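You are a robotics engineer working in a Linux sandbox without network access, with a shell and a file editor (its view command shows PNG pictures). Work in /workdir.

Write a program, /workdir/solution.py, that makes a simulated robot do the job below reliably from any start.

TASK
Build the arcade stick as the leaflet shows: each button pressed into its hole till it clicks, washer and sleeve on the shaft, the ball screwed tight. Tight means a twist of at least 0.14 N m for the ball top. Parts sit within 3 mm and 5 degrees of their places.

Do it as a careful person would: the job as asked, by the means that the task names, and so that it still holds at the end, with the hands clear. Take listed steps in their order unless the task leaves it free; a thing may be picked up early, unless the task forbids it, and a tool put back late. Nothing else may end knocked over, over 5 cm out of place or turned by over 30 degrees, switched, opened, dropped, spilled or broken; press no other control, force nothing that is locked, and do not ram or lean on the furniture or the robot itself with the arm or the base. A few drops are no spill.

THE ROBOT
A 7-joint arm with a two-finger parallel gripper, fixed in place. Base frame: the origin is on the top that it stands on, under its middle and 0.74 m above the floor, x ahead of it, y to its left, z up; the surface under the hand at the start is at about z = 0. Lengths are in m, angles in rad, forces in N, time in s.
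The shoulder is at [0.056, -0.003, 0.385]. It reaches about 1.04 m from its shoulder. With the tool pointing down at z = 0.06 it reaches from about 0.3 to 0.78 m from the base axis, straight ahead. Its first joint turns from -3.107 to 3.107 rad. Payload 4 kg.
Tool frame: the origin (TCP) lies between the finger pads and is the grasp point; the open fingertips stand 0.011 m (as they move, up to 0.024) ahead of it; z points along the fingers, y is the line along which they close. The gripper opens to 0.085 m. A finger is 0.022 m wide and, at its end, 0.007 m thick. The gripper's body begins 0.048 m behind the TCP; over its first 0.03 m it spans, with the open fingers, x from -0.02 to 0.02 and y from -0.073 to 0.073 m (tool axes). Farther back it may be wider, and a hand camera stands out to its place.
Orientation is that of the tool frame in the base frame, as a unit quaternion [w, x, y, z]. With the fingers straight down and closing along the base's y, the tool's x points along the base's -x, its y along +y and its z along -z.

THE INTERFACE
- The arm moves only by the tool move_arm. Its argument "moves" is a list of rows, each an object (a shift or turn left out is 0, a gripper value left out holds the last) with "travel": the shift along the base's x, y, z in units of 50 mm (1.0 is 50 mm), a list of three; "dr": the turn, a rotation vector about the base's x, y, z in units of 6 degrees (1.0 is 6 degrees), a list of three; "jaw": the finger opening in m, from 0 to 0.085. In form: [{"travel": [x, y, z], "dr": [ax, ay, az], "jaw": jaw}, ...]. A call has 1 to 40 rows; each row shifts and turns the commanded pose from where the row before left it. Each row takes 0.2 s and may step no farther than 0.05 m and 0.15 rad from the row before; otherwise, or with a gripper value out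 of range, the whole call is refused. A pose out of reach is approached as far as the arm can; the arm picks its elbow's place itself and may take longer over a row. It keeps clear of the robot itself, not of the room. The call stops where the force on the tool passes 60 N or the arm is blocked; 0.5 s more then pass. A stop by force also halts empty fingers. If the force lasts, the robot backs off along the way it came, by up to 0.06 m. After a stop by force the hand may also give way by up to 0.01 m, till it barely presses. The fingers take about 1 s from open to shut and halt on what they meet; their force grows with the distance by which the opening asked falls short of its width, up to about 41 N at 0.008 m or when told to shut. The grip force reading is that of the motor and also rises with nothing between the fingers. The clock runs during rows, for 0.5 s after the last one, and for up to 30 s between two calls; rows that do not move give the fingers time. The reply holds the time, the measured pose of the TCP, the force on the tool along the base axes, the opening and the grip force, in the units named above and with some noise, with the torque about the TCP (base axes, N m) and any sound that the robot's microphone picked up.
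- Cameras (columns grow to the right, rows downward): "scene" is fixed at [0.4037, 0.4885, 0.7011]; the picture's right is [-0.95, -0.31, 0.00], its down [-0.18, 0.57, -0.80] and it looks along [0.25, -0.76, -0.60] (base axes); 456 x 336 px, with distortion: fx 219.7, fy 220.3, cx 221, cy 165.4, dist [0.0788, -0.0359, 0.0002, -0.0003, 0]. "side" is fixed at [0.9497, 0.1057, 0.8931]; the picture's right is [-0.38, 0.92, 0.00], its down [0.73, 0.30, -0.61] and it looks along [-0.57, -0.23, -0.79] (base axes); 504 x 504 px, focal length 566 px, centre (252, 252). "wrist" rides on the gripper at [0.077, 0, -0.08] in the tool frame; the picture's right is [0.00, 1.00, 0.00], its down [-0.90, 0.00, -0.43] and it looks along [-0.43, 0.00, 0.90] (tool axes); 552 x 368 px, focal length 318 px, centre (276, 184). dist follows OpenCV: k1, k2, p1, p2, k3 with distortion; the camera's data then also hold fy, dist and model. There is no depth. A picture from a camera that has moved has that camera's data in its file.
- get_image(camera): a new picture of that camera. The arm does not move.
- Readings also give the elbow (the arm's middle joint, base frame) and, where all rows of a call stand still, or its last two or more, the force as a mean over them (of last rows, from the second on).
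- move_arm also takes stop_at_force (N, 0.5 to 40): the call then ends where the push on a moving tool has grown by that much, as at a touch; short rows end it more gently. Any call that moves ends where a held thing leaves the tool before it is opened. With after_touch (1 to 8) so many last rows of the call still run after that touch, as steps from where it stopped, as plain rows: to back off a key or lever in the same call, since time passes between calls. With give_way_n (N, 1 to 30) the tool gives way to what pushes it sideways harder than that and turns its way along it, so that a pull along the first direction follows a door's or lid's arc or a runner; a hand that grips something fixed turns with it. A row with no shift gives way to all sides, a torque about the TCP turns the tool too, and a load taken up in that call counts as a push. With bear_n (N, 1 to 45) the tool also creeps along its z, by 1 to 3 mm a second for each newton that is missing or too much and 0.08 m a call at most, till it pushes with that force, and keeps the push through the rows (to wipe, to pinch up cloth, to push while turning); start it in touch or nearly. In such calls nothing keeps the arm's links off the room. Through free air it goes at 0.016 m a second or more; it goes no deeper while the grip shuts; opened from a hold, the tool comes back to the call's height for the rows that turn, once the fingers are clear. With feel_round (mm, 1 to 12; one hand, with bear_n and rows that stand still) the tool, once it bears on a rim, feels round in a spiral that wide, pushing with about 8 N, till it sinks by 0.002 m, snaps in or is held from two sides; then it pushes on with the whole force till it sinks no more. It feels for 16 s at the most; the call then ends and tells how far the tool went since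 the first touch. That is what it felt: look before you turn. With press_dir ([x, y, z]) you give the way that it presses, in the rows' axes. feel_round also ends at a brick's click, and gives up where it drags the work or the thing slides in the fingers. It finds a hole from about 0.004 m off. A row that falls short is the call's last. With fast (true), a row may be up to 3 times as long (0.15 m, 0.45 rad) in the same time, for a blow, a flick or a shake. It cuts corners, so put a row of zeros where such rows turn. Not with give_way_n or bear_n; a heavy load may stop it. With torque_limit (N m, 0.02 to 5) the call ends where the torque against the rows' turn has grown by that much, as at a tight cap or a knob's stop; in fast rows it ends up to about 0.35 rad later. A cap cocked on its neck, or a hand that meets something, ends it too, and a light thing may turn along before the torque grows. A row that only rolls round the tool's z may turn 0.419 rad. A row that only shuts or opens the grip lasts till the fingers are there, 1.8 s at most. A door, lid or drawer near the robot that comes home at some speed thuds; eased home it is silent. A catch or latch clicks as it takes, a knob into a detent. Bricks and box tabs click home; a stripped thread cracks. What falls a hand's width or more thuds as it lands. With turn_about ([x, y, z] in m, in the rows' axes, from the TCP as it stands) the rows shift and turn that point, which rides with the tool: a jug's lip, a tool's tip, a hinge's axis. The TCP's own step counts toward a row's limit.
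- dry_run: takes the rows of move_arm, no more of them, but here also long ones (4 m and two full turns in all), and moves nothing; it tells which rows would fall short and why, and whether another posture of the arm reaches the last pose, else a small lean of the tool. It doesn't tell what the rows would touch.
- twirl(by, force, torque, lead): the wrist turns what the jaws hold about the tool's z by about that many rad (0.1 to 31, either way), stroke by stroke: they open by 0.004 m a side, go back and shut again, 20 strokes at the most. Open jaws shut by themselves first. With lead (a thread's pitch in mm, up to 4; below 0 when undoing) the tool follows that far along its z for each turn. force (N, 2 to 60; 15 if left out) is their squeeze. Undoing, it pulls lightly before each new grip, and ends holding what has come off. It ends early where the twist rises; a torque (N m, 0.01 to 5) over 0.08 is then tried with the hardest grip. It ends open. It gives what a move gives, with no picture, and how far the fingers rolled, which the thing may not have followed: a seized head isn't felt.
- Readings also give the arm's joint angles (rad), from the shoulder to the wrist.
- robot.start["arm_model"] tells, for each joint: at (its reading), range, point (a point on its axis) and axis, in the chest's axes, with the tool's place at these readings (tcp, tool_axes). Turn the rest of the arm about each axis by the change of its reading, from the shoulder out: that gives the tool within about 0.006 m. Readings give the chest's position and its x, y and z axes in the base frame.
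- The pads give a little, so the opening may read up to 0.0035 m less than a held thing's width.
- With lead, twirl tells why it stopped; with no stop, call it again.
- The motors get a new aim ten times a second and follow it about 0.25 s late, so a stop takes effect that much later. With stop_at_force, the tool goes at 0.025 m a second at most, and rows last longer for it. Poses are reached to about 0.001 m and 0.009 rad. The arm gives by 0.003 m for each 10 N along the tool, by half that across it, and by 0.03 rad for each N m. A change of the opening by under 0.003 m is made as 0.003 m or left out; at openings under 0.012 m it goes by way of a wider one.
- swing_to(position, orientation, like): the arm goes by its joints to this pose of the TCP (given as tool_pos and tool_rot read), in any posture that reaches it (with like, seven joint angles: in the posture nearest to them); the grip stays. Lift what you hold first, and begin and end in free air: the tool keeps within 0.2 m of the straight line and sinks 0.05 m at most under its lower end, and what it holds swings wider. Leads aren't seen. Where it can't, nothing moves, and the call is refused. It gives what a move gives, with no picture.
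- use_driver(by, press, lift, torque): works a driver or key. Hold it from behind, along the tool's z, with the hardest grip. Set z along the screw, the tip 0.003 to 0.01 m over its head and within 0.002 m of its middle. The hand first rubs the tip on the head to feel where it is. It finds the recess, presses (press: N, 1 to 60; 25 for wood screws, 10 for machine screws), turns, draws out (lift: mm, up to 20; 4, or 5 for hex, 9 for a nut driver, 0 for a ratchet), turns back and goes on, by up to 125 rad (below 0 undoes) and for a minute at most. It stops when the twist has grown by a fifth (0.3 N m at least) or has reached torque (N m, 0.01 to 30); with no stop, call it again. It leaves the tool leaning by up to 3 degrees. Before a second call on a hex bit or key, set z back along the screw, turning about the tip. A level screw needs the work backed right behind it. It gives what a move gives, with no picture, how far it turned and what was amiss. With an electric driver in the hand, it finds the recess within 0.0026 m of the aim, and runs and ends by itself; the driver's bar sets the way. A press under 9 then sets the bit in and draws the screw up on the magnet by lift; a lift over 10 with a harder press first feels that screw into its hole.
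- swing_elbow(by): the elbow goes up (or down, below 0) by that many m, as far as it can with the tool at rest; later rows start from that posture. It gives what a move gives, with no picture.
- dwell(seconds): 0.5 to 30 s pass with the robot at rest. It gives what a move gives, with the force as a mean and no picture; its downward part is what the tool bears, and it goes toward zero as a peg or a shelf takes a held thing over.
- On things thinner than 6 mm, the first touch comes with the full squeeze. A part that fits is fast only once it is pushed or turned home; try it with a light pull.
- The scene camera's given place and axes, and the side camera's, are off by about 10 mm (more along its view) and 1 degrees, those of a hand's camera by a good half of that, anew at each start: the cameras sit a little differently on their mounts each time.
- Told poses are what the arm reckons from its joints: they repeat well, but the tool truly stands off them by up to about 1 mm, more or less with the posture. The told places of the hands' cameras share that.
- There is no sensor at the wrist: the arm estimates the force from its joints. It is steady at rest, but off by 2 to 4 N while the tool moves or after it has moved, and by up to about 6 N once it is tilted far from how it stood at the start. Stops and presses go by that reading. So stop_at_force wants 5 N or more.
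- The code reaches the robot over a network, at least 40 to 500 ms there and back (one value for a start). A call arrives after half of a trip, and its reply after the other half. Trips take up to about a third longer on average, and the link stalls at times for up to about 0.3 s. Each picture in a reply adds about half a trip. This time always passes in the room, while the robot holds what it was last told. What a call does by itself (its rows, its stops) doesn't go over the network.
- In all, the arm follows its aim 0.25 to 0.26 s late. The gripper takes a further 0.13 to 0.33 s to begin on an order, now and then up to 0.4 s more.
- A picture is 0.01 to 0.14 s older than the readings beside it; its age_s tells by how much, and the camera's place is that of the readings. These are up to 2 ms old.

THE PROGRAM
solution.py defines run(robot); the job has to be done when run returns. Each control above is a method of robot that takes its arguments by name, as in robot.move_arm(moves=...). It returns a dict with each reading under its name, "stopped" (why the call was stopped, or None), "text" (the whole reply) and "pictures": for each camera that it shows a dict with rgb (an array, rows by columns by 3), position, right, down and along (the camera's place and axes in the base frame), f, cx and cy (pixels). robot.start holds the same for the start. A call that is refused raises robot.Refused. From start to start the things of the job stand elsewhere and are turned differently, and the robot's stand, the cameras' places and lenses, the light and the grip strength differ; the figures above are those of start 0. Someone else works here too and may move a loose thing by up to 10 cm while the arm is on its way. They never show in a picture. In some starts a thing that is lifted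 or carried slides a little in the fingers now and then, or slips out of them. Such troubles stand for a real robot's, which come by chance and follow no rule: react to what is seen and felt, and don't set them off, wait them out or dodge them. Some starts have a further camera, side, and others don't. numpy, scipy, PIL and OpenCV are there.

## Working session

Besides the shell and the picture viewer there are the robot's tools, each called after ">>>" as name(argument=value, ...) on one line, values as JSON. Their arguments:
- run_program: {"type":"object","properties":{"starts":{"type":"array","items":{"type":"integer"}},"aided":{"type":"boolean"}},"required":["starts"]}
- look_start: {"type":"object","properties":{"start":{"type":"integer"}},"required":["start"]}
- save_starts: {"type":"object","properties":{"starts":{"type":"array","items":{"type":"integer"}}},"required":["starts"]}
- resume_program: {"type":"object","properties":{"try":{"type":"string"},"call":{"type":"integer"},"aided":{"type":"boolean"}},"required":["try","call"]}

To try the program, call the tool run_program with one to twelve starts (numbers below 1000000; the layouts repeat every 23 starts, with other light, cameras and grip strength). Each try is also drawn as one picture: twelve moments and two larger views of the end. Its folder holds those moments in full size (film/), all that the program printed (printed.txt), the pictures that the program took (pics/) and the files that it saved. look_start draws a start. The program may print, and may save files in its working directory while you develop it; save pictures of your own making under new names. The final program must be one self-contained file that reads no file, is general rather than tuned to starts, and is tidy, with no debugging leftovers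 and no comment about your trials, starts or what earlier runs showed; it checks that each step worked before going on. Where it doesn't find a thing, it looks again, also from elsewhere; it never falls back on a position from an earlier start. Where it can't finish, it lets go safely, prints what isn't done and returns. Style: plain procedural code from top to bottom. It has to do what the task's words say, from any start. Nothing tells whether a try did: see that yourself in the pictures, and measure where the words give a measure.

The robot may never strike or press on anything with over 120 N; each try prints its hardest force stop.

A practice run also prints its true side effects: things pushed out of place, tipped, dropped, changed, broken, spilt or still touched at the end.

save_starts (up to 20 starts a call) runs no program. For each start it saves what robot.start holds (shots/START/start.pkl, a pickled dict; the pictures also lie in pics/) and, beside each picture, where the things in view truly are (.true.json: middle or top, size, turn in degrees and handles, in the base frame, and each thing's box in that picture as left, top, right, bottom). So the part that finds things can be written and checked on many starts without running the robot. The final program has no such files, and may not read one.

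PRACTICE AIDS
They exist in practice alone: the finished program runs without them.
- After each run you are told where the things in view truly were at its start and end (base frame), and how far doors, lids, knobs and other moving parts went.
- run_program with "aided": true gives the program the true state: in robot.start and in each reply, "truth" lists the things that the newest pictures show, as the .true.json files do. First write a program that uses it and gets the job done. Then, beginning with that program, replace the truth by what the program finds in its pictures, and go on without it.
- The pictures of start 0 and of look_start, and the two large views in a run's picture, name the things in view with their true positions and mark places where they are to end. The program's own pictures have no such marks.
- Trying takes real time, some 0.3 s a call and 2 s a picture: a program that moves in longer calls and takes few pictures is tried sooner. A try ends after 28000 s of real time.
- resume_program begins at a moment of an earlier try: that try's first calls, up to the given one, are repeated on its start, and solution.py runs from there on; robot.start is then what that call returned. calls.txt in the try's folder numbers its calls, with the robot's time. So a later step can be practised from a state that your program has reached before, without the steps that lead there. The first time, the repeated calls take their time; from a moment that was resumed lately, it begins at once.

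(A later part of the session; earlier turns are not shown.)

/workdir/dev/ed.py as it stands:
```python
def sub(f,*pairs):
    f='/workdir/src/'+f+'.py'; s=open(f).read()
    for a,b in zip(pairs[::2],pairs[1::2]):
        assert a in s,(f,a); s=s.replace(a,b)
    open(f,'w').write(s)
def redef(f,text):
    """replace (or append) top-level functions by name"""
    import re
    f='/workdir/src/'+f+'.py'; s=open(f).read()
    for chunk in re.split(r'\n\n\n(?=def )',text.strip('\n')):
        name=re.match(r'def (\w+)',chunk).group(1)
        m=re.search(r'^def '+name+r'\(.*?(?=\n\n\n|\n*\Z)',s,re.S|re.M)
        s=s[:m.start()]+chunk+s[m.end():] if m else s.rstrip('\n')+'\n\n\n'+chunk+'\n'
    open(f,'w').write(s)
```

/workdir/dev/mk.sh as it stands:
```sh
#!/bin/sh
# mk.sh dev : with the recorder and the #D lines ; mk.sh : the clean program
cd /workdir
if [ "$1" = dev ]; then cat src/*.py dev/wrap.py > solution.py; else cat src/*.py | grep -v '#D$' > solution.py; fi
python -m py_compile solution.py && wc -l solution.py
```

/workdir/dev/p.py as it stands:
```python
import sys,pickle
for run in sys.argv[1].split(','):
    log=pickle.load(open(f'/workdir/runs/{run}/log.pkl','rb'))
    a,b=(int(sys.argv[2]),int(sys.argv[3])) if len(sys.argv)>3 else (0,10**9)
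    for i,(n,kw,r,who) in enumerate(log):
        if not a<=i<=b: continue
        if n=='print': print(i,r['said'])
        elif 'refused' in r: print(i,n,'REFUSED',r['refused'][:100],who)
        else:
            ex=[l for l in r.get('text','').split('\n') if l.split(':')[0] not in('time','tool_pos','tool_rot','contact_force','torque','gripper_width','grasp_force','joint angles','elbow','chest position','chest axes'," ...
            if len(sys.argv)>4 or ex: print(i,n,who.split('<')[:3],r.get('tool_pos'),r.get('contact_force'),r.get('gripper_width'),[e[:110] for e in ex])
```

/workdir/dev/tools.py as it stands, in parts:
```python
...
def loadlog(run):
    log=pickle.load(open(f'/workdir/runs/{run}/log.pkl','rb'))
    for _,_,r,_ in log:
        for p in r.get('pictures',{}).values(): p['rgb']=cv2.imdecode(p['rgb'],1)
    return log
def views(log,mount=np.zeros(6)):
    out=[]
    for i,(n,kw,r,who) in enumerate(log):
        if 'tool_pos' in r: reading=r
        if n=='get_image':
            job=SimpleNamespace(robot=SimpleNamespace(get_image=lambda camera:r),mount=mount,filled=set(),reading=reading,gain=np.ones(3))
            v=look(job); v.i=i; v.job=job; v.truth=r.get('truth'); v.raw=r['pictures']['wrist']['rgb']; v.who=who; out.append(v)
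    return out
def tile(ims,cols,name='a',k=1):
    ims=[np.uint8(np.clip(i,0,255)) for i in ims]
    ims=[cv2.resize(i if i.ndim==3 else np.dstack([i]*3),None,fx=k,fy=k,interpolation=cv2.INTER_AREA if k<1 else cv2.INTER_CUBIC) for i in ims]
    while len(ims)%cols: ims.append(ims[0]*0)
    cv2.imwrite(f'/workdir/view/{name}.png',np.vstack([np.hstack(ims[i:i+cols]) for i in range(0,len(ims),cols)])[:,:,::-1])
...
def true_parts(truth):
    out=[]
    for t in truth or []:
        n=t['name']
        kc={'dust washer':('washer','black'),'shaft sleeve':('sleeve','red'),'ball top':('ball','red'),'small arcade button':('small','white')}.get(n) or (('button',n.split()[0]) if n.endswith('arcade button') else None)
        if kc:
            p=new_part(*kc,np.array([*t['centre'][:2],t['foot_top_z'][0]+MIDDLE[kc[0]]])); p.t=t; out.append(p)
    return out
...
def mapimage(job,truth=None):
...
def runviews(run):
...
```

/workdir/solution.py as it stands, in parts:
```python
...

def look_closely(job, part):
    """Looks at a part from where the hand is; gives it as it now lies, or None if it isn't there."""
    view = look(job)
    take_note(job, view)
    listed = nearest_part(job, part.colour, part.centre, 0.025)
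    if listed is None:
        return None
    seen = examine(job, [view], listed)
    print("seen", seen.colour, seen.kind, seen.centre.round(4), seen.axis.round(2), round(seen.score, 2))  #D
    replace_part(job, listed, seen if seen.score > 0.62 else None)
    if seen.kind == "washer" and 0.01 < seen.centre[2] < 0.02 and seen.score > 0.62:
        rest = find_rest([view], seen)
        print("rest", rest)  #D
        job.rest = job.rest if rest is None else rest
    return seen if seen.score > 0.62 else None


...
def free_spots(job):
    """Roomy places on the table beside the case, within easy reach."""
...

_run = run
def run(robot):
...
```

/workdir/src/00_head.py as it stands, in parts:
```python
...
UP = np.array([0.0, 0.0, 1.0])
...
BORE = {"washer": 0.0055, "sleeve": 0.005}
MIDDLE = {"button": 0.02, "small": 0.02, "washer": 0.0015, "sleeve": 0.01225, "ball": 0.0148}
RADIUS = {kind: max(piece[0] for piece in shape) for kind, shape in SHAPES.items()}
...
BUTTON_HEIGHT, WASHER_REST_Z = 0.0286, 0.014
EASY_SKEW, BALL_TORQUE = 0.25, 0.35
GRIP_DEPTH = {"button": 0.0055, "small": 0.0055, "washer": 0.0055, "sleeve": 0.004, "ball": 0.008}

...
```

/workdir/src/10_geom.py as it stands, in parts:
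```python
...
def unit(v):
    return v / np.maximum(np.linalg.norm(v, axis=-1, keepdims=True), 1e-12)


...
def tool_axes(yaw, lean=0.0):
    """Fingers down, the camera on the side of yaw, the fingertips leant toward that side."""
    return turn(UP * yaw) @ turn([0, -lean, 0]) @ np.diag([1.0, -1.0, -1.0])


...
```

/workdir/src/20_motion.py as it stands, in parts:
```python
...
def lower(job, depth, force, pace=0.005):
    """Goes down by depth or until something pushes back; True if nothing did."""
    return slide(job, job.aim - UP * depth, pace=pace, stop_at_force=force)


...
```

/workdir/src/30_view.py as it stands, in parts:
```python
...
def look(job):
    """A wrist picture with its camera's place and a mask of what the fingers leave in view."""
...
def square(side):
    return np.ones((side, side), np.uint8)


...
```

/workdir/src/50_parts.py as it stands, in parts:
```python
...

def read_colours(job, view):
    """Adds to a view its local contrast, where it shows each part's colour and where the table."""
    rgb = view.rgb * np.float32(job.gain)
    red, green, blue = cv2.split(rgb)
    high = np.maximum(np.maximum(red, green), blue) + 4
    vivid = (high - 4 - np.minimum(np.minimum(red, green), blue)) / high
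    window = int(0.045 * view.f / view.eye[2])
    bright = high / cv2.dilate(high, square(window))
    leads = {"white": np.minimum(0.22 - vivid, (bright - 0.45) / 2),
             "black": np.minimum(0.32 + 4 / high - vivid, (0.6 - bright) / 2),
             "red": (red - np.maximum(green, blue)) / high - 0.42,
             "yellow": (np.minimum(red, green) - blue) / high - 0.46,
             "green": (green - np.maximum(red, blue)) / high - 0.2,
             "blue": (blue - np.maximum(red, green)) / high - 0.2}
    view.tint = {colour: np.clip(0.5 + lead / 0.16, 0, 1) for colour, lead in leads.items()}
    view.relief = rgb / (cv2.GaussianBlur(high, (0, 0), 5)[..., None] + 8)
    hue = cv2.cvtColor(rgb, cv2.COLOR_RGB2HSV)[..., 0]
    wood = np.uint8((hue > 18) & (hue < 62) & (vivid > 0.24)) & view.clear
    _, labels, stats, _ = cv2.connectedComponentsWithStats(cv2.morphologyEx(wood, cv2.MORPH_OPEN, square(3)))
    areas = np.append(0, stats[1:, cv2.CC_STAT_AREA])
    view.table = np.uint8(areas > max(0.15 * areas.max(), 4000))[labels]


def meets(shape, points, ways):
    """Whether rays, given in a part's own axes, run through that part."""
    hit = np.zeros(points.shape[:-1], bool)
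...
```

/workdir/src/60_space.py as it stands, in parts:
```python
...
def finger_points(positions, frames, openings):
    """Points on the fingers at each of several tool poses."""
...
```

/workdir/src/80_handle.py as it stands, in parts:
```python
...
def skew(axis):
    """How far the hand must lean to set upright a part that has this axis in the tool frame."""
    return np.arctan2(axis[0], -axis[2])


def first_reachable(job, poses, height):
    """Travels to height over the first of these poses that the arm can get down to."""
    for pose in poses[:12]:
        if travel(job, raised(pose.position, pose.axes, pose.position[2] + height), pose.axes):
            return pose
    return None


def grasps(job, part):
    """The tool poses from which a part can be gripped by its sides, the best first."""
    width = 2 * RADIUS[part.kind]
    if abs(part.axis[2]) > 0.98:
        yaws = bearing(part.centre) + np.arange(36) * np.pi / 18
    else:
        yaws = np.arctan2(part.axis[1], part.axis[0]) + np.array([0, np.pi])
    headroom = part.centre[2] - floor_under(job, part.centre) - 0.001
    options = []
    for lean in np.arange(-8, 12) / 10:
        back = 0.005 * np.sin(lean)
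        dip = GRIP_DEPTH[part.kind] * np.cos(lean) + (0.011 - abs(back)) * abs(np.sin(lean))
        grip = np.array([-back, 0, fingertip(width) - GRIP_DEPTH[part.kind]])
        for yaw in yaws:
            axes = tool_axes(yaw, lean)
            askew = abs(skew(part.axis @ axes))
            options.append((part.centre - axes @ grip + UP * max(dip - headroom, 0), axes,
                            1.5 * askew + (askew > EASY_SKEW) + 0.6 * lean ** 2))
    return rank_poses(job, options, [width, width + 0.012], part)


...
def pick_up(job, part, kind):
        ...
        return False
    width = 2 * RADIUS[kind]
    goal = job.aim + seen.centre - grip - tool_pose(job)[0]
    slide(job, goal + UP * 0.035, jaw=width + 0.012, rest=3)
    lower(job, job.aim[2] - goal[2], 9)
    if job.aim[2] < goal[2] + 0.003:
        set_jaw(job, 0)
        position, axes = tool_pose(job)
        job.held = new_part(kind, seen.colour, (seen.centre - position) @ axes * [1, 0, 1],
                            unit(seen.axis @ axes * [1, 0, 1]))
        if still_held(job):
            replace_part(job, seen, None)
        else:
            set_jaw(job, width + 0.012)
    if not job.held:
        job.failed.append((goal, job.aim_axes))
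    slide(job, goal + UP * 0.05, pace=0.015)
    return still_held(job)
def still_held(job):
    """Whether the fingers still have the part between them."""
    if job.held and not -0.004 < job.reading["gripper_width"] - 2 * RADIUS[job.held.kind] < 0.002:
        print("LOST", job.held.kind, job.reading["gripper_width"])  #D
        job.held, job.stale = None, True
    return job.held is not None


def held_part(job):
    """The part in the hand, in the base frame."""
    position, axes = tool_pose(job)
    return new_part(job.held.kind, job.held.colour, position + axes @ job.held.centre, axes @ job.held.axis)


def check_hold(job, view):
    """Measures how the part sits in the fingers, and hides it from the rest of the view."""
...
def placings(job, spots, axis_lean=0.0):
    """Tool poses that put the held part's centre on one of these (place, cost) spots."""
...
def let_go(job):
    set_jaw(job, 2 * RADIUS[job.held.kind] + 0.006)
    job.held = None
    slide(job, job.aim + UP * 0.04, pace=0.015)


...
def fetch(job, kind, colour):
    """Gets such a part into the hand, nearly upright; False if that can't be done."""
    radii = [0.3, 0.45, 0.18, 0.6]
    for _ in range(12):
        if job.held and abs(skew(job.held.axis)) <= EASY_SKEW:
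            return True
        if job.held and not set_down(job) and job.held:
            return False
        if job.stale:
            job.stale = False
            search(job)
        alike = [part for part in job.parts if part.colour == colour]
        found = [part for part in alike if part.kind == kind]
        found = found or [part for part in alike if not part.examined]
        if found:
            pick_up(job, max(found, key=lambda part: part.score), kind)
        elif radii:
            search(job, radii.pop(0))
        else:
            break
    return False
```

```bash
cd /workdir && cat >> dev/tools.py <<'E'
class Halt(Exception): pass
def replay(run,upto):
    """job state of a logged run (with that run's own code) just before log entry upto"""
    log=loadlog(run); src=open(f'/workdir/runs/{run}/solution.py').read(); src=src[:src.index('_run = run')]
    G={'print':lambda *a:None}; exec(src,G); st={'i':0}
    class Ref(Exception): pass
    class R:
        Refused=Ref; start=log[0][2]
        def __getattr__(s,name):
            def call(**kw):
                st['i']+=1
                while log[st['i']][0]=='print': st['i']+=1
                if st['i']>=upto: raise Halt
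                n,k,r,w=log[st['i']]; assert n==name,(st,n,name)
                if 'refused' in r: raise Ref(r['refused'])
                return r
            return call
    try: G['run'](R())
    except Halt:
        tb=sys.exc_info()[2]
        while 'job' not in tb.tb_frame.f_locals: tb=tb.tb_next
        return tb.tb_frame.f_locals['job']
E
cat > dev/a.py <<'E'
from tools import *
job=replay('012_start1',377)
print(job.held); S=free_spots(job); print(S)
tile([mapimage(job)],1)
log,get=runviews('012_start3')
ims=[]
for i,l in enumerate(log):
    if l[0]=='get_image' and 'look_closely' in l[3]: ims.append(get(i).raw)
tile(ims[1:7],3,'b',k=0.8)
log=loadlog('012_start2')
for i in list(range(108,120))+list(range(343,354)):
    r=log[i][2]; print(i,log[i][0],r.get('time'),r.get('tool_pos'),[(t['centre'],t['tilt']) for t in r.get('truth') or [] if t['name']==('yellow' if i>200 else 'yellow')+' arcade button'],r.get('said',''))
E
cd dev; python a.py | cut -c1-200
```

```text
namespace(kind='washer', colour='black', centre=array([-0.0012, -0.    ,  0.0168]), axis=array([ 0.2958, -0.    , -0.9552]), score=0.0, examined=False)
[(array([0.5097, 0.4157, 0.    ]), np.float64(0.840849607245765)), (array([0.4737, 0.3797, 0.    ]), np.float64(0.8864607795725321)), (array([0.4377, 0.3437, 0.    ]), np.float64(0.9369158304453327)),
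108 move_arm 171.6 [0.3094, -0.1803, 0.0731] [([0.754, -0.198, 0.014], 0), ([0.312, -0.18, 0.014], 0)] 
109 move_arm 173.8 [0.3094, -0.1795, 0.038] [([0.754, -0.198, 0.014], 0), ([0.312, -0.18, 0.014], 0)] 
110 move_arm 175.5 [0.3094, -0.1796, 0.0379] [([0.754, -0.198, 0.014], 0), ([0.312, -0.18, 0.014], 0)] 
111 move_arm 177.0 [0.309, -0.1801, 0.0882] [([0.754, -0.198, 0.014], 0), ([0.312, -0.18, 0.065], 0)] 
112 move_arm 178.2 [0.3094, -0.18, 0.1303] [([0.754, -0.198, 0.014], 0), ([0.312, -0.18, 0.107], 0)] 
113 swing_to 179.8 [0.3523, -0.205, 0.1314] [([0.754, -0.198, 0.014], 0), ([0.305, -0.234, 0.014], 178)] 
114 swing_to 182.1 [0.4986, -0.2792, 0.1575] [([0.754, -0.198, 0.014], 0), ([0.304, -0.234, 0.014], 180)] 
115 print None None [] LOST button 0.0
116 move_arm 183.0 [0.4979, -0.2789, 0.17] [([0.754, -0.198, 0.014], 0), ([0.304, -0.234, 0.014], 180)] 
117 move_arm 185.3 [0.4981, -0.2789, 0.1697] [([0.754, -0.198, 0.014], 0), ([0.304, -0.234, 0.014], 180)] 
118 swing_to 187.6 [0.483, -0.2335, 0.3985] [([0.754, -0.198, 0.014], 0), ([0.304, -0.234, 0.014], 180)] 
119 get_image None None [([0.754, -0.198, 0.014], 0), ([0.304, -0.234, 0.014], 180)] 
343 get_image None None [([0.501, -0.279, 0.051], 0), ([0.304, -0.234, 0.014], 180)] 
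344 print None None [] seen yellow button [ 0.3022 -0.234   0.0086] [ 0.  0. -1.] 0.73
345 move_arm 496.4 [0.3017, -0.2339, 0.0616] [([0.501, -0.279, 0.051], 0), ([0.304, -0.234, 0.014], 180)] 
346 move_arm 498.7 [0.3015, -0.2337, 0.0263] [([0.501, -0.279, 0.051], 0), ([0.304, -0.234, 0.014], 180)] 
347 move_arm 500.3 [0.3015, -0.2337, 0.0265] [([0.501, -0.279, 0.051], 0), ([0.304, -0.233, 0.014], 180)] 
348 move_arm 502.1 [0.3016, -0.2339, 0.0764] [([0.501, -0.279, 0.051], 0), ([0.304, -0.233, 0.015], 180)] 
349 print None None [] LOST button 0.0
350 move_arm 504.6 [0.3016, -0.2339, 0.0762] [([0.501, -0.279, 0.051], 0), ([0.304, -0.233, 0.014], 180)] 
351 swing_to 508.5 [0.4837, -0.2335, 0.399] [([0.501, -0.279, 0.051], 0), ([0.304, -0.233, 0.014], 180)] 
352 get_image None None [([0.501, -0.279, 0.051], 0), ([0.304, -0.233, 0.014], 180)] 
353 get_image None None [([0.501, -0.279, 0.051], 0), ([0.304, -0.233, 0.014], 180)] 
```

View /workdir/view/b.png

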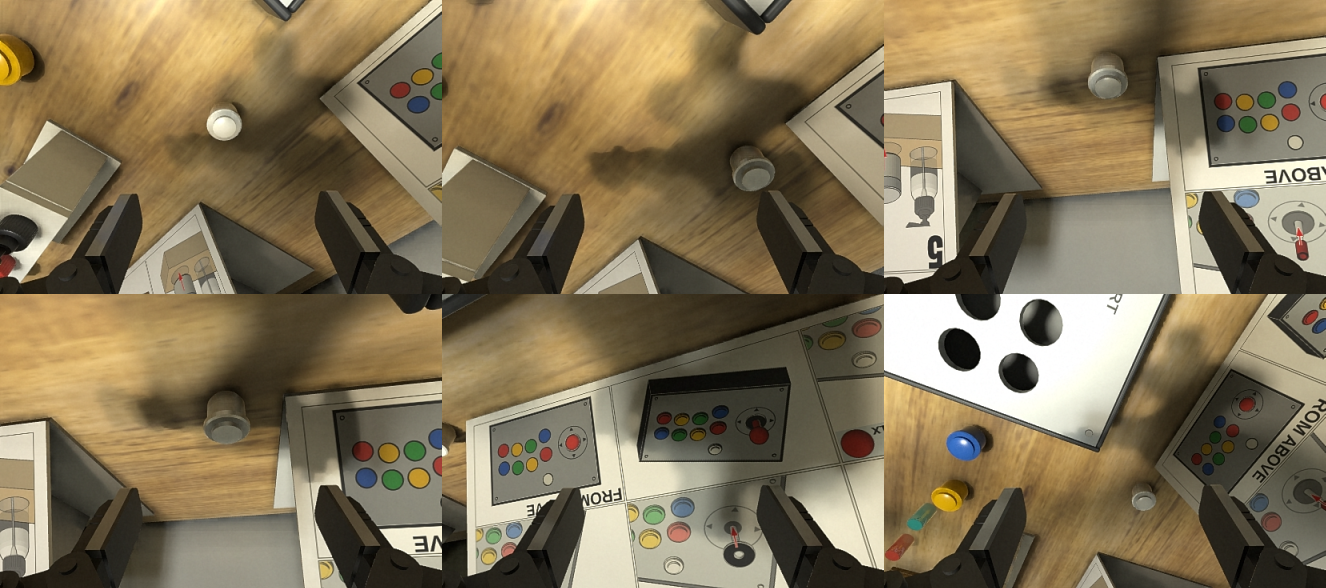

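```bash
cd /workdir/dev && python - <<'E'
from ed import *
redef('50_parts','''
def read_colours(job, view):
    """Adds to a view its local contrast, where it shows the table and where each part's colour."""
    rgb = view.rgb * np.float32(job.gain)
    red, green, blue = cv2.split(rgb)
    high = np.maximum(np.maximum(red, green), blue) + 4
    vivid = (high - 4 - np.minimum(np.minimum(red, green), blue)) / high
    view.relief = rgb / (cv2.GaussianBlur(high, (0, 0), 5)[..., None] + 8)
    hue = cv2.cvtColor(rgb, cv2.COLOR_RGB2HSV)[..., 0]
    wood = np.uint8((hue > 18) & (hue < 62) & (vivid > 0.24)) & view.clear
    _, labels, stats, _ = cv2.connectedComponentsWithStats(cv2.morphologyEx(wood, cv2.MORPH_OPEN, square(3)))
    areas = np.append(0, stats[1:, cv2.CC_STAT_AREA])
    view.table = np.uint8(areas > max(0.15 * areas.max(), 4000))[labels]
    window = int(0.045 * view.f / max(view.eye[2], 0.1))
    bright = high / cv2.dilate(high, square(window))
    nearby = (2 * window, 2 * window)
    wood_vivid = cv2.blur(vivid * view.table, nearby) / (cv2.blur(np.float32(view.table), nearby) + 0.02)
    leads = {"white": np.minimum(np.maximum(0.2, 0.55 * wood_vivid) - vivid, (bright - 0.35) / 2),
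             "black": np.minimum(np.maximum(0.3, 0.7 * wood_vivid) - vivid, (0.6 - bright) / 2),
             "red": (red - np.maximum(green, blue)) / high - 0.42,
             "yellow": (np.minimum(red, green) - blue) / high - 0.46,
             "green": (green - np.maximum(red, blue)) / high - 0.2,
             "blue": (blue - np.maximum(red, green)) / high - 0.2}
    view.tint = {colour: np.clip(0.5 + lead / 0.16, 0, 1) for colour, lead in leads.items()}
''')
sub('00_head','EASY_SKEW, BALL_TORQUE = 0.25, 0.35\n','''BALL_TORQUE = 0.35
LOW_LEANS = (-0.66, 1.0)  # how far the hand can lean with its fingertips on the table
EASY_SKEW = {"button": 0.45, "small": 0.45, "washer": 1.0, "sleeve": 0.65, "ball": 0.07}
''')
redef('80_handle','''
def held_axis(part, axes):
    """A part's axis in the tool frame; the washer and the sleeve are alike either way up."""
    axis = unit(part.axis @ axes * [1, 0, 1])
    return -axis if part.kind in BORE and axis[2] > 0 else axis


def parking_tilt(askew):
    """How a part gripped at this skew is put down: upright (0) if it can be, else on its side."""
    if LOW_LEANS[0] - 0.15 <= askew <= LOW_LEANS[1] + 0.15:
        return askew - np.clip(askew, *LOW_LEANS)
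    return askew - np.clip(askew - np.copysign(1.45, askew), *LOW_LEANS)


def set_down(job):
    """Puts the held part on the table: upright, or on its side if it can't be turned that far."""
    kind, tilt = job.held.kind, parking_tilt(skew(job.held.axis))
    axes = tool_axes(0.0, skew(job.held.axis) - tilt)
    tips = finger_points(-(axes @ job.held.centre)[None], axes[None], [2 * RADIUS[kind]])
    height = max(MIDDLE[kind] if abs(tilt) < 0.5 else RADIUS[kind], -tips[..., 2].min())
    spots = [(place + UP * (height + 0.003), cost) for place, cost in free_spots(job)]
    if not spots or first_reachable(job, placings(job, spots, tilt), 0.04) is None or not still_held(job):
        return False
    check_hold(job, look(job))
    if lower(job, held_part(job).centre[2] - height - 0.006, 9):
        lower(job, 0.009, 6, pace=0.001)
    if still_held(job):
        job.parts.append(held_part(job))
        job.parts[-1].score = 2.0
        let_go(job)
    return True
''')
sub('80_handle','''            askew = abs(skew(part.axis @ axes))
''','''            askew = skew(held_axis(part, axes))
            tilt = abs(parking_tilt(askew))
            if tilt > 1.65 or (tilt > 0.5 and part.axis[2] > -0.5):
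                continue
''','1.5 * askew + (askew > EASY_SKEW) +','1.5 * abs(askew) + (abs(askew) > EASY_SKEW[part.kind]) +','''(seen.centre - position) @ axes * [1, 0, 1],
                            unit(seen.axis @ axes * [1, 0, 1]))''','(seen.centre - position) @ axes * [1, 0, 1], held_axis(seen, axes))','<= EASY_SKEW:','<= EASY_SKEW[kind]:')
E
./mk.sh dev
```

```text
1381 solution.py
```

>>> run_program(starts=[0,2,3,4,6,12], aided=true)

```text
start 0: the program ran to its end; ended at 669 s after 375 calls; force stops 0; side effects: none; picture: runs/013_start0/film.png
truly, at the start (base frame, m): arcade stick case middle [0.375, -0.205, 0.047], turned 180.0 degrees; dust washer middle [0.599, -0.204, 0.016], turned -71.0 degrees; shaft sleeve middle [0.448, -0.341, 0.012], turned -66.0 degrees; red arcade button middle [0.466, -0.046, 0.014], turned -103.0 degrees; yellow arcade button middle [0.581, -0.05, 0.014], turned 109.0 degrees; green arcade button middle [0.346, -0.049, 0.014], turned -31.0 degrees; blue arcade button middle [0.177, -0.249, 0.014], turned 79.0 degrees; blue arcade button middle [0.139, -0.121, 0.014], turned -40.0 degrees; green arcade button middle [0.747, -0.295, 0.014], turned -176.0 degrees; yellow arcade button middle [0.354, -0.353, 0.014], turned 9.0 degrees; red arcade button middle [0.122, -0.385, 0.014], turned -145.0 degrees; small arcade button middle [0.142, -0.449, 0.014], turned 2.0 degrees; ball top middle [0.658, -0.065, 0.016], turned 111.0 degrees; arcade stick leaflet middle [0.408, -0.5, 0.133], turned -179.0 degrees; black lotion pump middle [0.033, -0.265, 0.111], slid to -0.0 (shut 0.0, open 0.006); black lotion top middle [0.033, -0.27, 0.053], turned 90.0 degrees
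truly, at the end (base frame, m): arcade stick case middle [0.375, -0.205, 0.047], turned 180.0 degrees; dust washer middle [0.463, -0.202, 0.058], turned -126.0 degrees; shaft sleeve middle [0.544, -0.037, 0.012], turned -128.0 degrees; red arcade button middle [0.391, -0.213, 0.051], turned -80.0 degrees; yellow arcade button middle [0.311, -0.185, 0.051], turned 104.0 degrees; green arcade button middle [0.351, -0.185, 0.051], turned -72.0 degrees; blue arcade button middle [0.391, -0.169, 0.051], turned 18.0 degrees; blue arcade button middle [0.271, -0.223, 0.051], turned -31.0 degrees; green arcade button middle [0.311, -0.229, 0.051], turned 57.0 degrees; yellow arcade button middle [0.351, -0.229, 0.051], turned -99.0 degrees; red arcade button middle [0.271, -0.179, 0.051], turned 104.0 degrees; small arcade button middle [0.391, -0.271, 0.051], turned -99.0 degrees; ball top middle [0.658, -0.065, 0.016], turned 111.0 degrees; washer rest middle [0.599, -0.204, 0.007], turned -71.0 degrees
truly, parts that move: black lotion pump slides from 0 (shut) to 6 (open) mm: -0 at the start, -0 to -0 on the way, -0 at the end; red mist button slides from 0 (shut) to 5 (open) mm: -0 at the start, -0 to -0 on the way, -0 at the end
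Not done: sleeve, ball

start 2: the program ran to its end; ended at 740 s after 410 calls; force stops 0; side effects: none; picture: runs/013_start2/film.png
truly, at the start (base frame, m): arcade stick case middle [0.525, -0.255, 0.047], turned -180.0 degrees; dust washer middle [0.74, -0.357, 0.016], turned -90.0 degrees; shaft sleeve middle [0.677, -0.024, 0.012], turned 2.0 degrees; red arcade button middle [0.532, -0.061, 0.014], turned -142.0 degrees; yellow arcade button middle [0.754, -0.198, 0.014], turned 96.0 degrees; green arcade button middle [0.482, -0.419, 0.014], turned -49.0 degrees; blue arcade button middle [0.234, -0.393, 0.014], turned 45.0 degrees; blue arcade button middle [0.445, -0.008, 0.014], turned -92.0 degrees; green arcade button middle [0.718, -0.266, 0.014], turned -58.0 degrees; yellow arcade button middle [0.312, -0.18, 0.014], turned 86.0 degrees; red arcade button middle [0.612, -0.091, 0.014], turned 165.0 degrees; small arcade button middle [0.324, -0.401, 0.014], turned -41.0 degrees; ball top middle [0.841, -0.41, 0.016], turned -110.0 degrees
truly, at the end (base frame, m): arcade stick case middle [0.525, -0.255, 0.047], turned -180.0 degrees; dust washer middle [0.613, -0.251, 0.058], turned -117.0 degrees; shaft sleeve middle [0.693, -0.086, 0.012], turned 37.0 degrees; red arcade button middle [0.541, -0.263, 0.051], turned -132.0 degrees; yellow arcade button middle [0.501, -0.279, 0.051], turned 120.0 degrees; green arcade button middle [0.501, -0.235, 0.051], turned 77.0 degrees; blue arcade button middle [0.421, -0.273, 0.051], turned 100.0 degrees; blue arcade button middle [0.541, -0.219, 0.051], turned -132.0 degrees; green arcade button middle [0.461, -0.279, 0.051], turned -81.0 degrees; yellow arcade button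 middle [0.461, -0.235, 0.051], turned 100.0 degrees; red arcade button middle [0.421, -0.229, 0.051], turned -169.0 degrees; small arcade button middle [0.541, -0.321, 0.051], turned -163.0 degrees; ball top middle [0.841, -0.41, 0.016], turned -110.0 degrees; washer rest middle [0.74, -0.357, 0.007], turned -90.0 degrees
truly, parts that move: black lotion pump slides from 0 (shut) to 6 (open) mm: -0 at the start, -0 to -0 on the way, -0 at the end; red mist button slides from 0 (shut) to 5 (open) mm: -0 at the start, -0 to -0 on the way, -0 at the end
Not done: sleeve, ball

start 3: the program ran to its end; ended at 734 s after 386 calls; force stops 0; side effects: none; picture: runs/013_start3/film.png
truly, at the start (base frame, m): arcade stick case middle [0.429, -0.269, 0.047], turned -178.0 degrees; dust washer middle [0.651, -0.234, 0.016], turned -82.0 degrees; shaft sleeve middle [0.709, -0.387, 0.012], turned -117.0 degrees; red arcade button middle [0.607, -0.117, 0.014], turned 57.0 degrees; yellow arcade button middle [0.616, -0.004, 0.014], turned 48.0 degrees; green arcade button middle [0.317, -0.03, 0.014], turned -161.0 degrees; blue arcade button middle [0.474, -0.102, 0.014], turned 8.0 degrees; blue arcade button middle [0.222, -0.251, 0.014], turned -149.0 degrees; green arcade button middle [0.737, -0.159, 0.014], turned -39.0 degrees; yellow arcade button middle [0.146, -0.246, 0.014], turned -118.0 degrees; red arcade button middle [0.292, -0.088, 0.014], turned -20.0 degrees; small arcade button middle [0.209, -0.397, 0.014], turned 179.0 degrees; ball top middle [0.623, -0.401, 0.016], turned 163.0 degrees; arcade stick leaflet middle [0.478, -0.55, 0.133], turned 178.0 degrees; washer rest middle [0.651, -0.234, 0.007], turned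 -82.0 degrees; black lotion pump middle [0.083, -0.315, 0.111], slid to -0.0 (shut 0.0, open 0.006)
truly, at the end (base frame, m): arcade stick case middle [0.429, -0.269, 0.047], turned -178.0 degrees; dust washer middle [0.517, -0.263, 0.058], turned -46.0 degrees; shaft sleeve middle [0.597, -0.101, 0.012], turned -70.0 degrees; red arcade button middle [0.325, -0.245, 0.051], turned -10.0 degrees; yellow arcade button middle [0.406, -0.293, 0.051], turned 45.0 degrees; green arcade button middle [0.405, -0.249, 0.051], turned -60.0 degrees; blue arcade button middle [0.326, -0.289, 0.051], turned 66.0 degrees; blue arcade button middle [0.444, -0.232, 0.051], turned 151.0 degrees; green arcade button middle [0.366, -0.294, 0.051], turned 31.0 degrees; yellow arcade button middle [0.365, -0.25, 0.051], turned -138.0 degrees; red arcade button middle [0.445, -0.276, 0.051], turned -35.0 degrees; small arcade button middle [0.447, -0.334, 0.051], turned 93.0 degrees; ball top middle [0.623, -0.401, 0.016], turned 163.0 degrees; washer rest middle [0.651, -0.234, 0.007], turned -82.0 degrees
truly, parts that move: black lotion pump slides from 0 (shut) to 6 (open) mm: -0 at the start, -0 to -0 on the way, -0 at the end; red mist button slides from 0 (shut) to 5 (open) mm: -0 at the start, -0 to -0 on the way, -0 at the end
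Not done: sleeve, ball

start 4: the program ran to its end; ended at 668 s after 299 calls; force stops 1, the hardest at 60 N; side effects: set gel pump was pressed out of turn; picture: runs/013_start4/film.png
truly, at the start (base frame, m): arcade stick case middle [0.622, 0.262, 0.047], turned -135.0 degrees; dust washer middle [0.765, 0.467, 0.016], turned -24.0 degrees; shaft sleeve middle [0.555, 0.427, 0.012], turned 29.0 degrees; red arcade button middle [0.456, 0.149, 0.014], turned -126.0 degrees; yellow arcade button middle [0.615, 0.513, 0.014], turned 122.0 degrees; green arcade button middle [0.452, 0.057, 0.014], turned -159.0 degrees; blue arcade button middle [0.65, 0.09, 0.014], turned -71.0 degrees; blue arcade button middle [0.701, 0.131, 0.014], turned 55.0 degrees; green arcade button middle [0.929, 0.432, 0.014], turned -119.0 degrees; yellow arcade button middle [0.399, 0.337, 0.014], turned 138.0 degrees; red arcade button middle [0.511, 0.028, 0.014], turned -161.0 degrees; small arcade button middle [0.598, 0.043, 0.014], turned -180.0 degrees; ball top middle [0.498, 0.401, 0.016], turned 170.0 degrees; black lotion pump middle [0.423, -0.022, 0.111], slid to -0.0 (shut 0.0, open 0.006); black lotion top middle [0.426, -0.026, 0.053], turned 135.0 degrees; red mist button middle [0.393, -0.06, 0.111], slid to -0.0 (shut 0.0, open 0.005)
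truly, at the end (base frame, m): arcade stick case middle [0.622, 0.262, 0.047], turned -135.0 degrees; dust washer middle [0.765, 0.467, 0.016], turned -24.0 degrees; shaft sleeve middle [0.555, 0.427, 0.012], turned 29.0 degrees; red arcade button middle [0.431, 0.265, 0.014], turned 11.0 degrees; yellow arcade button middle [0.615, 0.513, 0.014], turned 122.0 degrees; green arcade button middle [0.452, 0.057, 0.014], turned -159.0 degrees; blue arcade button middle [0.65, 0.09, 0.014], turned -71.0 degrees; blue arcade button middle [0.701, 0.131, 0.014], turned 55.0 degrees; green arcade button middle [0.929, 0.432, 0.014], turned -119.0 degrees; yellow arcade button middle [0.399, 0.337, 0.014], turned 138.0 degrees; red arcade button middle [0.639, 0.267, 0.052], turned 119.0 degrees; small arcade button middle [0.68, 0.226, 0.051], turned 126.0 degrees; ball top middle [0.498, 0.401, 0.016], turned 170.0 degrees; red mist button middle [0.393, -0.06, 0.111], slid to -0.0 (shut 0.0, open 0.005); black lotion pump middle [0.423, -0.022, 0.111], slid to -0.0 (shut 0.0, open 0.006); teal mist button middle [0.359, -0.094, 0.111], slid to -0.0 (shut 0.0, open 0.005)
truly, parts that move: black lotion pump slides from 0 (shut) to 6 (open) mm: -0 at the start, -0 to -0 on the way, -0 at the end; red mist button slides from 0 (shut) to 5 (open) mm: -0 at the start, -0 to -0 on the way, -0 at the end; teal mist button slides from 0 (shut) to 5 (open) mm: -0 at the start, -0 to -0 on the way, -0 at the end; long pump slides from 0 (shut) to 20 (open) mm: -0 at the start, -0 to 8.5 on the way, -0 at the end
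Not done: red button 2, yellow button 3, green button 4, blue button 5, blue button 6, green button 7, yellow button 8, red button 9, washer, sleeve, ball

start 6: the program ran to its end; ended at 791 s after 464 calls; force stops 0; side effects: none; picture: runs/013_start6/film.png
truly, at the start (base frame, m): arcade stick case middle [0.617, 0.259, 0.047], turned -136.0 degrees; dust washer middle [0.862, 0.41, 0.016], turned -34.0 degrees; shaft sleeve middle [0.825, 0.358, 0.012], turned 22.0 degrees; red arcade button middle [0.333, 0.184, 0.014], turned 56.0 degrees; yellow arcade button middle [0.777, 0.476, 0.014], turned -105.0 degrees; green arcade button middle [0.563, 0.04, 0.014], turned 31.0 degrees; blue arcade button middle [0.392, 0.121, 0.014], turned -47.0 degrees; blue arcade button middle [0.64, 0.071, 0.014], turned -147.0 degrees; green arcade button middle [0.442, 0.288, 0.014], turned 107.0 degrees; yellow arcade button middle [0.578, -0.065, 0.014], turned 27.0 degrees; red arcade button middle [0.459, 0.134, 0.014], turned -20.0 degrees; small arcade button middle [0.38, 0.316, 0.014], turned -136.0 degrees; ball top middle [0.484, 0.399, 0.016], turned 10.0 degrees; black lotion pump middle [0.423, -0.022, 0.111], slid to -0.0 (shut 0.0, open 0.006); red mist button middle [0.393, -0.06, 0.111], slid to -0.0 (shut 0.0, open 0.005); teal mist button middle [0.359, -0.094, 0.111], slid to -0.0 (shut 0.0, open 0.005)
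truly, at the end (base frame, m): arcade stick case middle [0.617, 0.259, 0.047], turned -136.0 degrees; dust washer middle [0.678, 0.324, 0.058], turned -37.0 degrees; shaft sleeve middle [0.372, 0.229, 0.012], turned 12.0 degrees; red arcade button middle [0.524, 0.205, 0.051], turned 12.0 degrees; yellow arcade button middle [0.616, 0.225, 0.051], turned -16.0 degrees; green arcade button middle [0.588, 0.197, 0.051], turned -105.0 degrees; blue arcade button middle [0.555, 0.174, 0.051], turned -88.0 degrees; blue arcade button middle [0.604, 0.296, 0.051], turned 33.0 degrees; green arcade button middle [0.586, 0.257, 0.051], turned -117.0 degrees; yellow arcade button middle [0.557, 0.229, 0.051], turned -33.0 degrees; red arcade button middle [0.634, 0.264, 0.051], turned -22.0 degrees; small arcade button middle [0.674, 0.223, 0.051], turned -122.0 degrees; ball top middle [0.484, 0.399, 0.016], turned 10.0 degrees; teal cover middle [0.368, 0.057, 0.014], turned -45.0 degrees; black lotion pump middle [0.423, -0.022, 0.111], slid to -0.0 (shut 0.0, open 0.006); black lotion top middle [0.426, -0.026, 0.053], turned 135.0 degrees
truly, parts that move: black lotion pump slides from 0 (shut) to 6 (open) mm: -0 at the start, -0 to -0 on the way, -0 at the end; red mist button slides from 0 (shut) to 5 (open) mm: -0 at the start, -0 to -0 on the way, -0 at the end; teal mist button slides from 0 (shut) to 5 (open) mm: -0 at the start, -0 to -0 on the way, -0 at the end
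Not done: sleeve, ball

start 12: the program ran to its end; ended at 783 s after 415 calls; force stops 0; side effects: none; picture: runs/013_start12/film.png
truly, at the start (base frame, m): arcade stick case middle [0.446, -0.249, 0.047], turned 179.0 degrees; dust washer middle [0.637, -0.297, 0.016], turned -88.0 degrees; shaft sleeve middle [0.575, -0.099, 0.012], turned -20.0 degrees; red arcade button middle [0.398, -0.089, 0.014], turned 27.0 degrees; yellow arcade button middle [0.709, -0.297, 0.014], turned -123.0 degrees; green arcade button middle [0.165, -0.017, 0.014], turned 177.0 degrees; blue arcade button middle [0.335, -0.085, 0.014], turned 178.0 degrees; blue arcade button middle [0.154, -0.093, 0.014], turned -52.0 degrees; green arcade button middle [0.39, -0.397, 0.014], turned 148.0 degrees; yellow arcade button middle [0.171, -0.384, 0.014], turned 178.0 degrees; red arcade button middle [0.188, -0.178, 0.014], turned 158.0 degrees; small arcade button middle [0.249, -0.224, 0.014], turned -126.0 degrees; ball top middle [0.699, -0.179, 0.016], turned -99.0 degrees; arcade stick leaflet middle [0.425, -0.539, 0.133], turned 180.0 degrees; washer rest middle [0.637, -0.297, 0.007], turned -88.0 degrees; black lotion pump middle [0.083, -0.315, 0.111], slid to -0.0 (shut 0.0, open 0.006)
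truly, at the end (base frame, m): arcade stick case middle [0.446, -0.249, 0.047], turned 179.0 degrees; dust washer middle [0.534, -0.247, 0.058], turned -119.0 degrees; shaft sleeve middle [0.577, -0.082, 0.012], turned -2.0 degrees; red arcade button middle [0.342, -0.222, 0.051], turned 55.0 degrees; yellow arcade button middle [0.422, -0.273, 0.051], turned -121.0 degrees; green arcade button middle [0.422, -0.229, 0.051], turned -110.0 degrees; blue arcade button middle [0.342, -0.266, 0.051], turned -110.0 degrees; blue arcade button middle [0.463, -0.214, 0.051], turned -68.0 degrees; green arcade button middle [0.382, -0.272, 0.051], turned 47.0 degrees; yellow arcade button middle [0.382, -0.228, 0.051], turned -128.0 degrees; red arcade button middle [0.462, -0.258, 0.051], turned -166.0 degrees; small arcade button middle [0.461, -0.316, 0.051], turned -146.0 degrees; ball top middle [0.699, -0.179, 0.016], turned -99.0 degrees; washer rest middle [0.637, -0.297, 0.007], turned -88.0 degrees
truly, parts that move: black lotion pump slides from 0 (shut) to 6 (open) mm: -0 at the start, -0 to -0 on the way, -0 at the end; red mist button slides from 0 (shut) to 5 (open) mm: -0 at the start, -0 to -0 on the way, -0 at the end
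Not done: sleeve, ball
```

```bash
cd /workdir && python dev/s.py 013; python dev/p.py 013_start4 | sed -n '11,75p' | cut -c1-170 | grep -v '^[0-9]* \(hold\|case\)'
```

```text
== 013_start0 calls 376 pics 83 feel 3 grasps 15 refused 0 reach 0 Not done: sleeve, ball
== 013_start2 calls 411 pics 93 feel 0 grasps 19 refused 0 reach 0 Not done: sleeve, ball
   slid 85 red arcade button [ 1.4 -1.3 23.1] [ 1.8 -0.6 22.9] 17
   slid 170 green arcade button [-1.9 -0.3 25. ] [-2.1 -1.1 25.1] 4
== 013_start3 calls 387 pics 83 feel 2 grasps 16 refused 0 reach 0 Not done: sleeve, ball
== 013_start4 calls 300 pics 81 feel 7 grasps 17 refused 0 reach 0 Not done: red button 2, yellow button 3,
   slid 198 red arcade button [ 1.9 -0.3 22.5] [ 2.   0.1 22.5] 3
   slid 213 red arcade button [ 2.   0.1 22.5] [ 0.4 -0.  -0.7] 40
   slid 217 red arcade button [ 0.4 -0.  -0.7] [ 0.5  2.1 39.9] 48
   slid 233 red arcade button [ 0.5  2.1 39.9] [ 7.5 -0.  -1.6] 7
== 013_start6 calls 465 pics 100 feel 1 grasps 17 refused 0 reach 0 Not done: sleeve, ball
   slid 154 yellow arcade button [-2.4  0.1 23.7] [-1.7  0.2 23.2] 4
   383 ['heard: thud'] swing<<genexpr><travel<first_reachable
   385 LOST button 0.0
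== 013_start12 calls 416 pics 89 feel 3 grasps 18 refused 0 reach 0 Not done: sleeve, ball
   slid 204 blue arcade button [-1.9 -0.  23.7] [-2.8 -0.2 23.3] 3
   slid 388 red arcade button [-0.8  0.6 23.6] [-1.4  1.2 23. ] 19
65 pressed 0 -0.0008 True
67 STEP red button 2 118.2
72 grasp [0.13 1.11 0.   1.37 0.12 1.05 0.19] lean -0.4 doubt 0.017
74 seen red button [0.51   0.0272 0.02  ] [0. 0. 1.] 0.87
77 seen red button [0.5099 0.0273 0.02  ] [0. 0. 1.] 0.84
92 move_arm ['slide', 'lower', 'push_in'] [0.6459, 0.2615, 0.0927] [1.9, 1.6, 1.3] 0.0328 ['stopped in row 8: the force on the tool changed by as much as was asked; the c
93 pushed to 0.0533 of 0.048 [1.9, 1.6, 1.3]
94 move_arm ['push_in', 'put_on_case', 'fit_button'] [0.6411, 0.2663, 0.087] [0.8, 0.4, 0.0] 0.0328 ['the tool went since the first touch: [-0.0053, 0.0043, -0.006]', 'st
96 pushed to 0.0477 of 0.048 [1.1, 0.2, -0.2]
102 move_arm ['slide', 'lower', 'touch_height'] [0.6392, 0.2671, 0.1016] [-0.4, -0.6, 1.9] 0.0 ['stopped in row 15: the force on the tool changed by as much as was asked;
103 pressed 1 0.0128 False
108 move_arm ['slide', 'lower', 'touch_height'] [0.6394, 0.2679, 0.1018] [0.3, 0.7, 2.3] 0.0 ['stopped in row 25: the force on the tool changed by as much as was asked; t
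109 pressed 1 0.013 False
111 STEP red button 2 182.8
137 grasp [ 0.36  0.9   0.    1.95 -0.    0.3   0.52] lean 0.0 doubt 0.064
139 seen red button [0.455  0.1477 0.02  ] [0. 0. 1.] 0.85
142 seen red button [0.4552 0.1478 0.02  ] [0. 0. 1.] 0.83
152 move_arm ['slide', 'lower', 'set_down'] [0.4288, 0.1413, 0.0381] [0.4, -0.1, 1.0] 0.0328 ['stopped in row 9: the force on the tool changed by as much as was asked; th
180 grasp [ 0.37  0.88  0.    2.04 -0.    0.23  0.52] lean 0.0 doubt 0.059
182 seen red button [0.4285 0.1413 0.02  ] [0. 0. 1.] 0.84
185 seen red button [0.4287 0.1411 0.02  ] [0. 0. 1.] 0.84
202 move_arm ['slide', 'lower', 'push_in'] [0.6421, 0.2711, 0.095] [-0.6, -0.2, 2.8] 0.032 ['stopped in row 11: the force on the tool changed by as much as was asked; the
203 pushed to 0.0573 of 0.044 [-0.6, -0.2, 2.8]
204 move_arm ['push_in', 'put_on_case', 'fit_button'] [0.6325, 0.2757, 0.0939] [5.0, -2.5, 8.4] 0.032 ['the tool went since the first touch: [-0.0097, 0.0044, -0.0012]']
205 move_arm ['slide', 'lower', 'push_in'] [0.6337, 0.278, 0.092] [0.7, -0.9, 2.1] 0.032 ['stopped in row 7: the force on the tool changed by as much as was asked; the co
206 pushed to 0.0544 of 0.044 [0.7, -0.9, 2.1]
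207 move_arm ['push_in', 'put_on_case', 'fit_button'] [0.636, 0.2788, 0.092] [0.3, 2.0, 8.8] 0.032 ['the tool went since the first touch: [0.0014, -0.0005, 0.0001]']
209 pushed to 0.0505 of 0.044 [-1.1, 4.2, 15.4]
210 move_arm ['push_in', 'put_on_case', 'fit_button'] [0.6356, 0.2897, 0.0825] [-0.6, 0.3, 0.8] 0.032 ['the tool went since the first touch: [-0.0013, 0.0061, -0.0051]', 
221 move_arm ['slide', 'lower', 'push_in'] [0.6379, 0.2673, 0.0977] [-0.2, -0.5, 2.4] 0.032 ['stopped in row 6: the force on the tool changed by as much as was asked; the
222 pushed to 0.06 of 0.044 [-0.2, -0.5, 2.4]
223 move_arm ['push_in', 'put_on_case', 'fit_button'] [0.6345, 0.2678, 0.0925] [1.2, 0.3, 8.4] 0.032 ['the tool went since the first touch: [-0.004, 0.0008, -0.005]']
224 move_arm ['slide', 'lower', 'push_in'] [0.6349, 0.2682, 0.0924] [0.0, 0.2, 1.6] 0.032 ['stopped in row 5: the force on the tool changed by as much as was asked; the c
225 pushed to 0.0547 of 0.044 [0.0, 0.2, 1.6]
226 move_arm ['push_in', 'put_on_case', 'fit_button'] [0.6321, 0.2574, 0.0919] [0.9, -1.5, 8.3] 0.032 ['the tool went since the first touch: [-0.0034, -0.0126, -0.0004]']
227 move_arm ['slide', 'lower', 'push_in'] [0.6322, 0.2575, 0.092] [0.7, -0.3, 1.9] 0.032 ['stopped in row 5: the force on the tool changed by as much as was asked; the c
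228 pushed to 0.0544 of 0.044 [0.7, -0.3, 1.9]
229 move_arm ['push_in', 'put_on_case', 'fit_button'] [0.6315, 0.2441, 0.0793] [1.5, -0.6, 1.7] 0.032 ['the tool went since the first touch: [-0.001, -0.0137, -0.0124]', 
264 grasp [ 0.74  1.1   0.    1.28 -0.    0.76 -0.7 ] lean 0.0 doubt 0.217
266 seen red ball [0.4984 0.4005 0.0148] [0. 0. 1.] 0.86
269 grasp [ 0.43  1.1   0.    1.05 -0.    0.99  0.52] lean 0.0 doubt 0.104
271 seen red button [0.6383 0.2671 0.0646] [ 0.  0. -1.] 0.69
273 grasp [ 0.24  0.99  0.    1.56 -1.    0.46 -1.37] lean -0.5 doubt 0.099
275 seen red button [0.6376 0.2645 0.0646] [ 0.  0. -1.] 0.64
278 seen red sleeve [0.6401 0.2617 0.0627] [-0.86  0.51  0.  ] 0.69
283 grasp [ 0.71  1.23  0.    0.96 -0.    0.95 -1.05] lean 0.0 doubt 0.221
285 seen red sleeve [0.5543 0.4262 0.0123] [0. 0. 1.] 1.0
291 grasp [ 0.21  0.9   0.    2.47 -0.46 -0.2   1.55] lean -0.1 doubt 0.022
293 seen red sleeve [0.3021 0.0113 0.0067] [ 1.   -0.01  0.  ] 0.6
298 grasp [ 0.64  0.94  0.    1.81 -0.    0.39 -1.22] lean 0.0 doubt 0.158
300 seen red button [0.4294 0.2644 0.0086] [ 0.  0. -1.] 0.74
```

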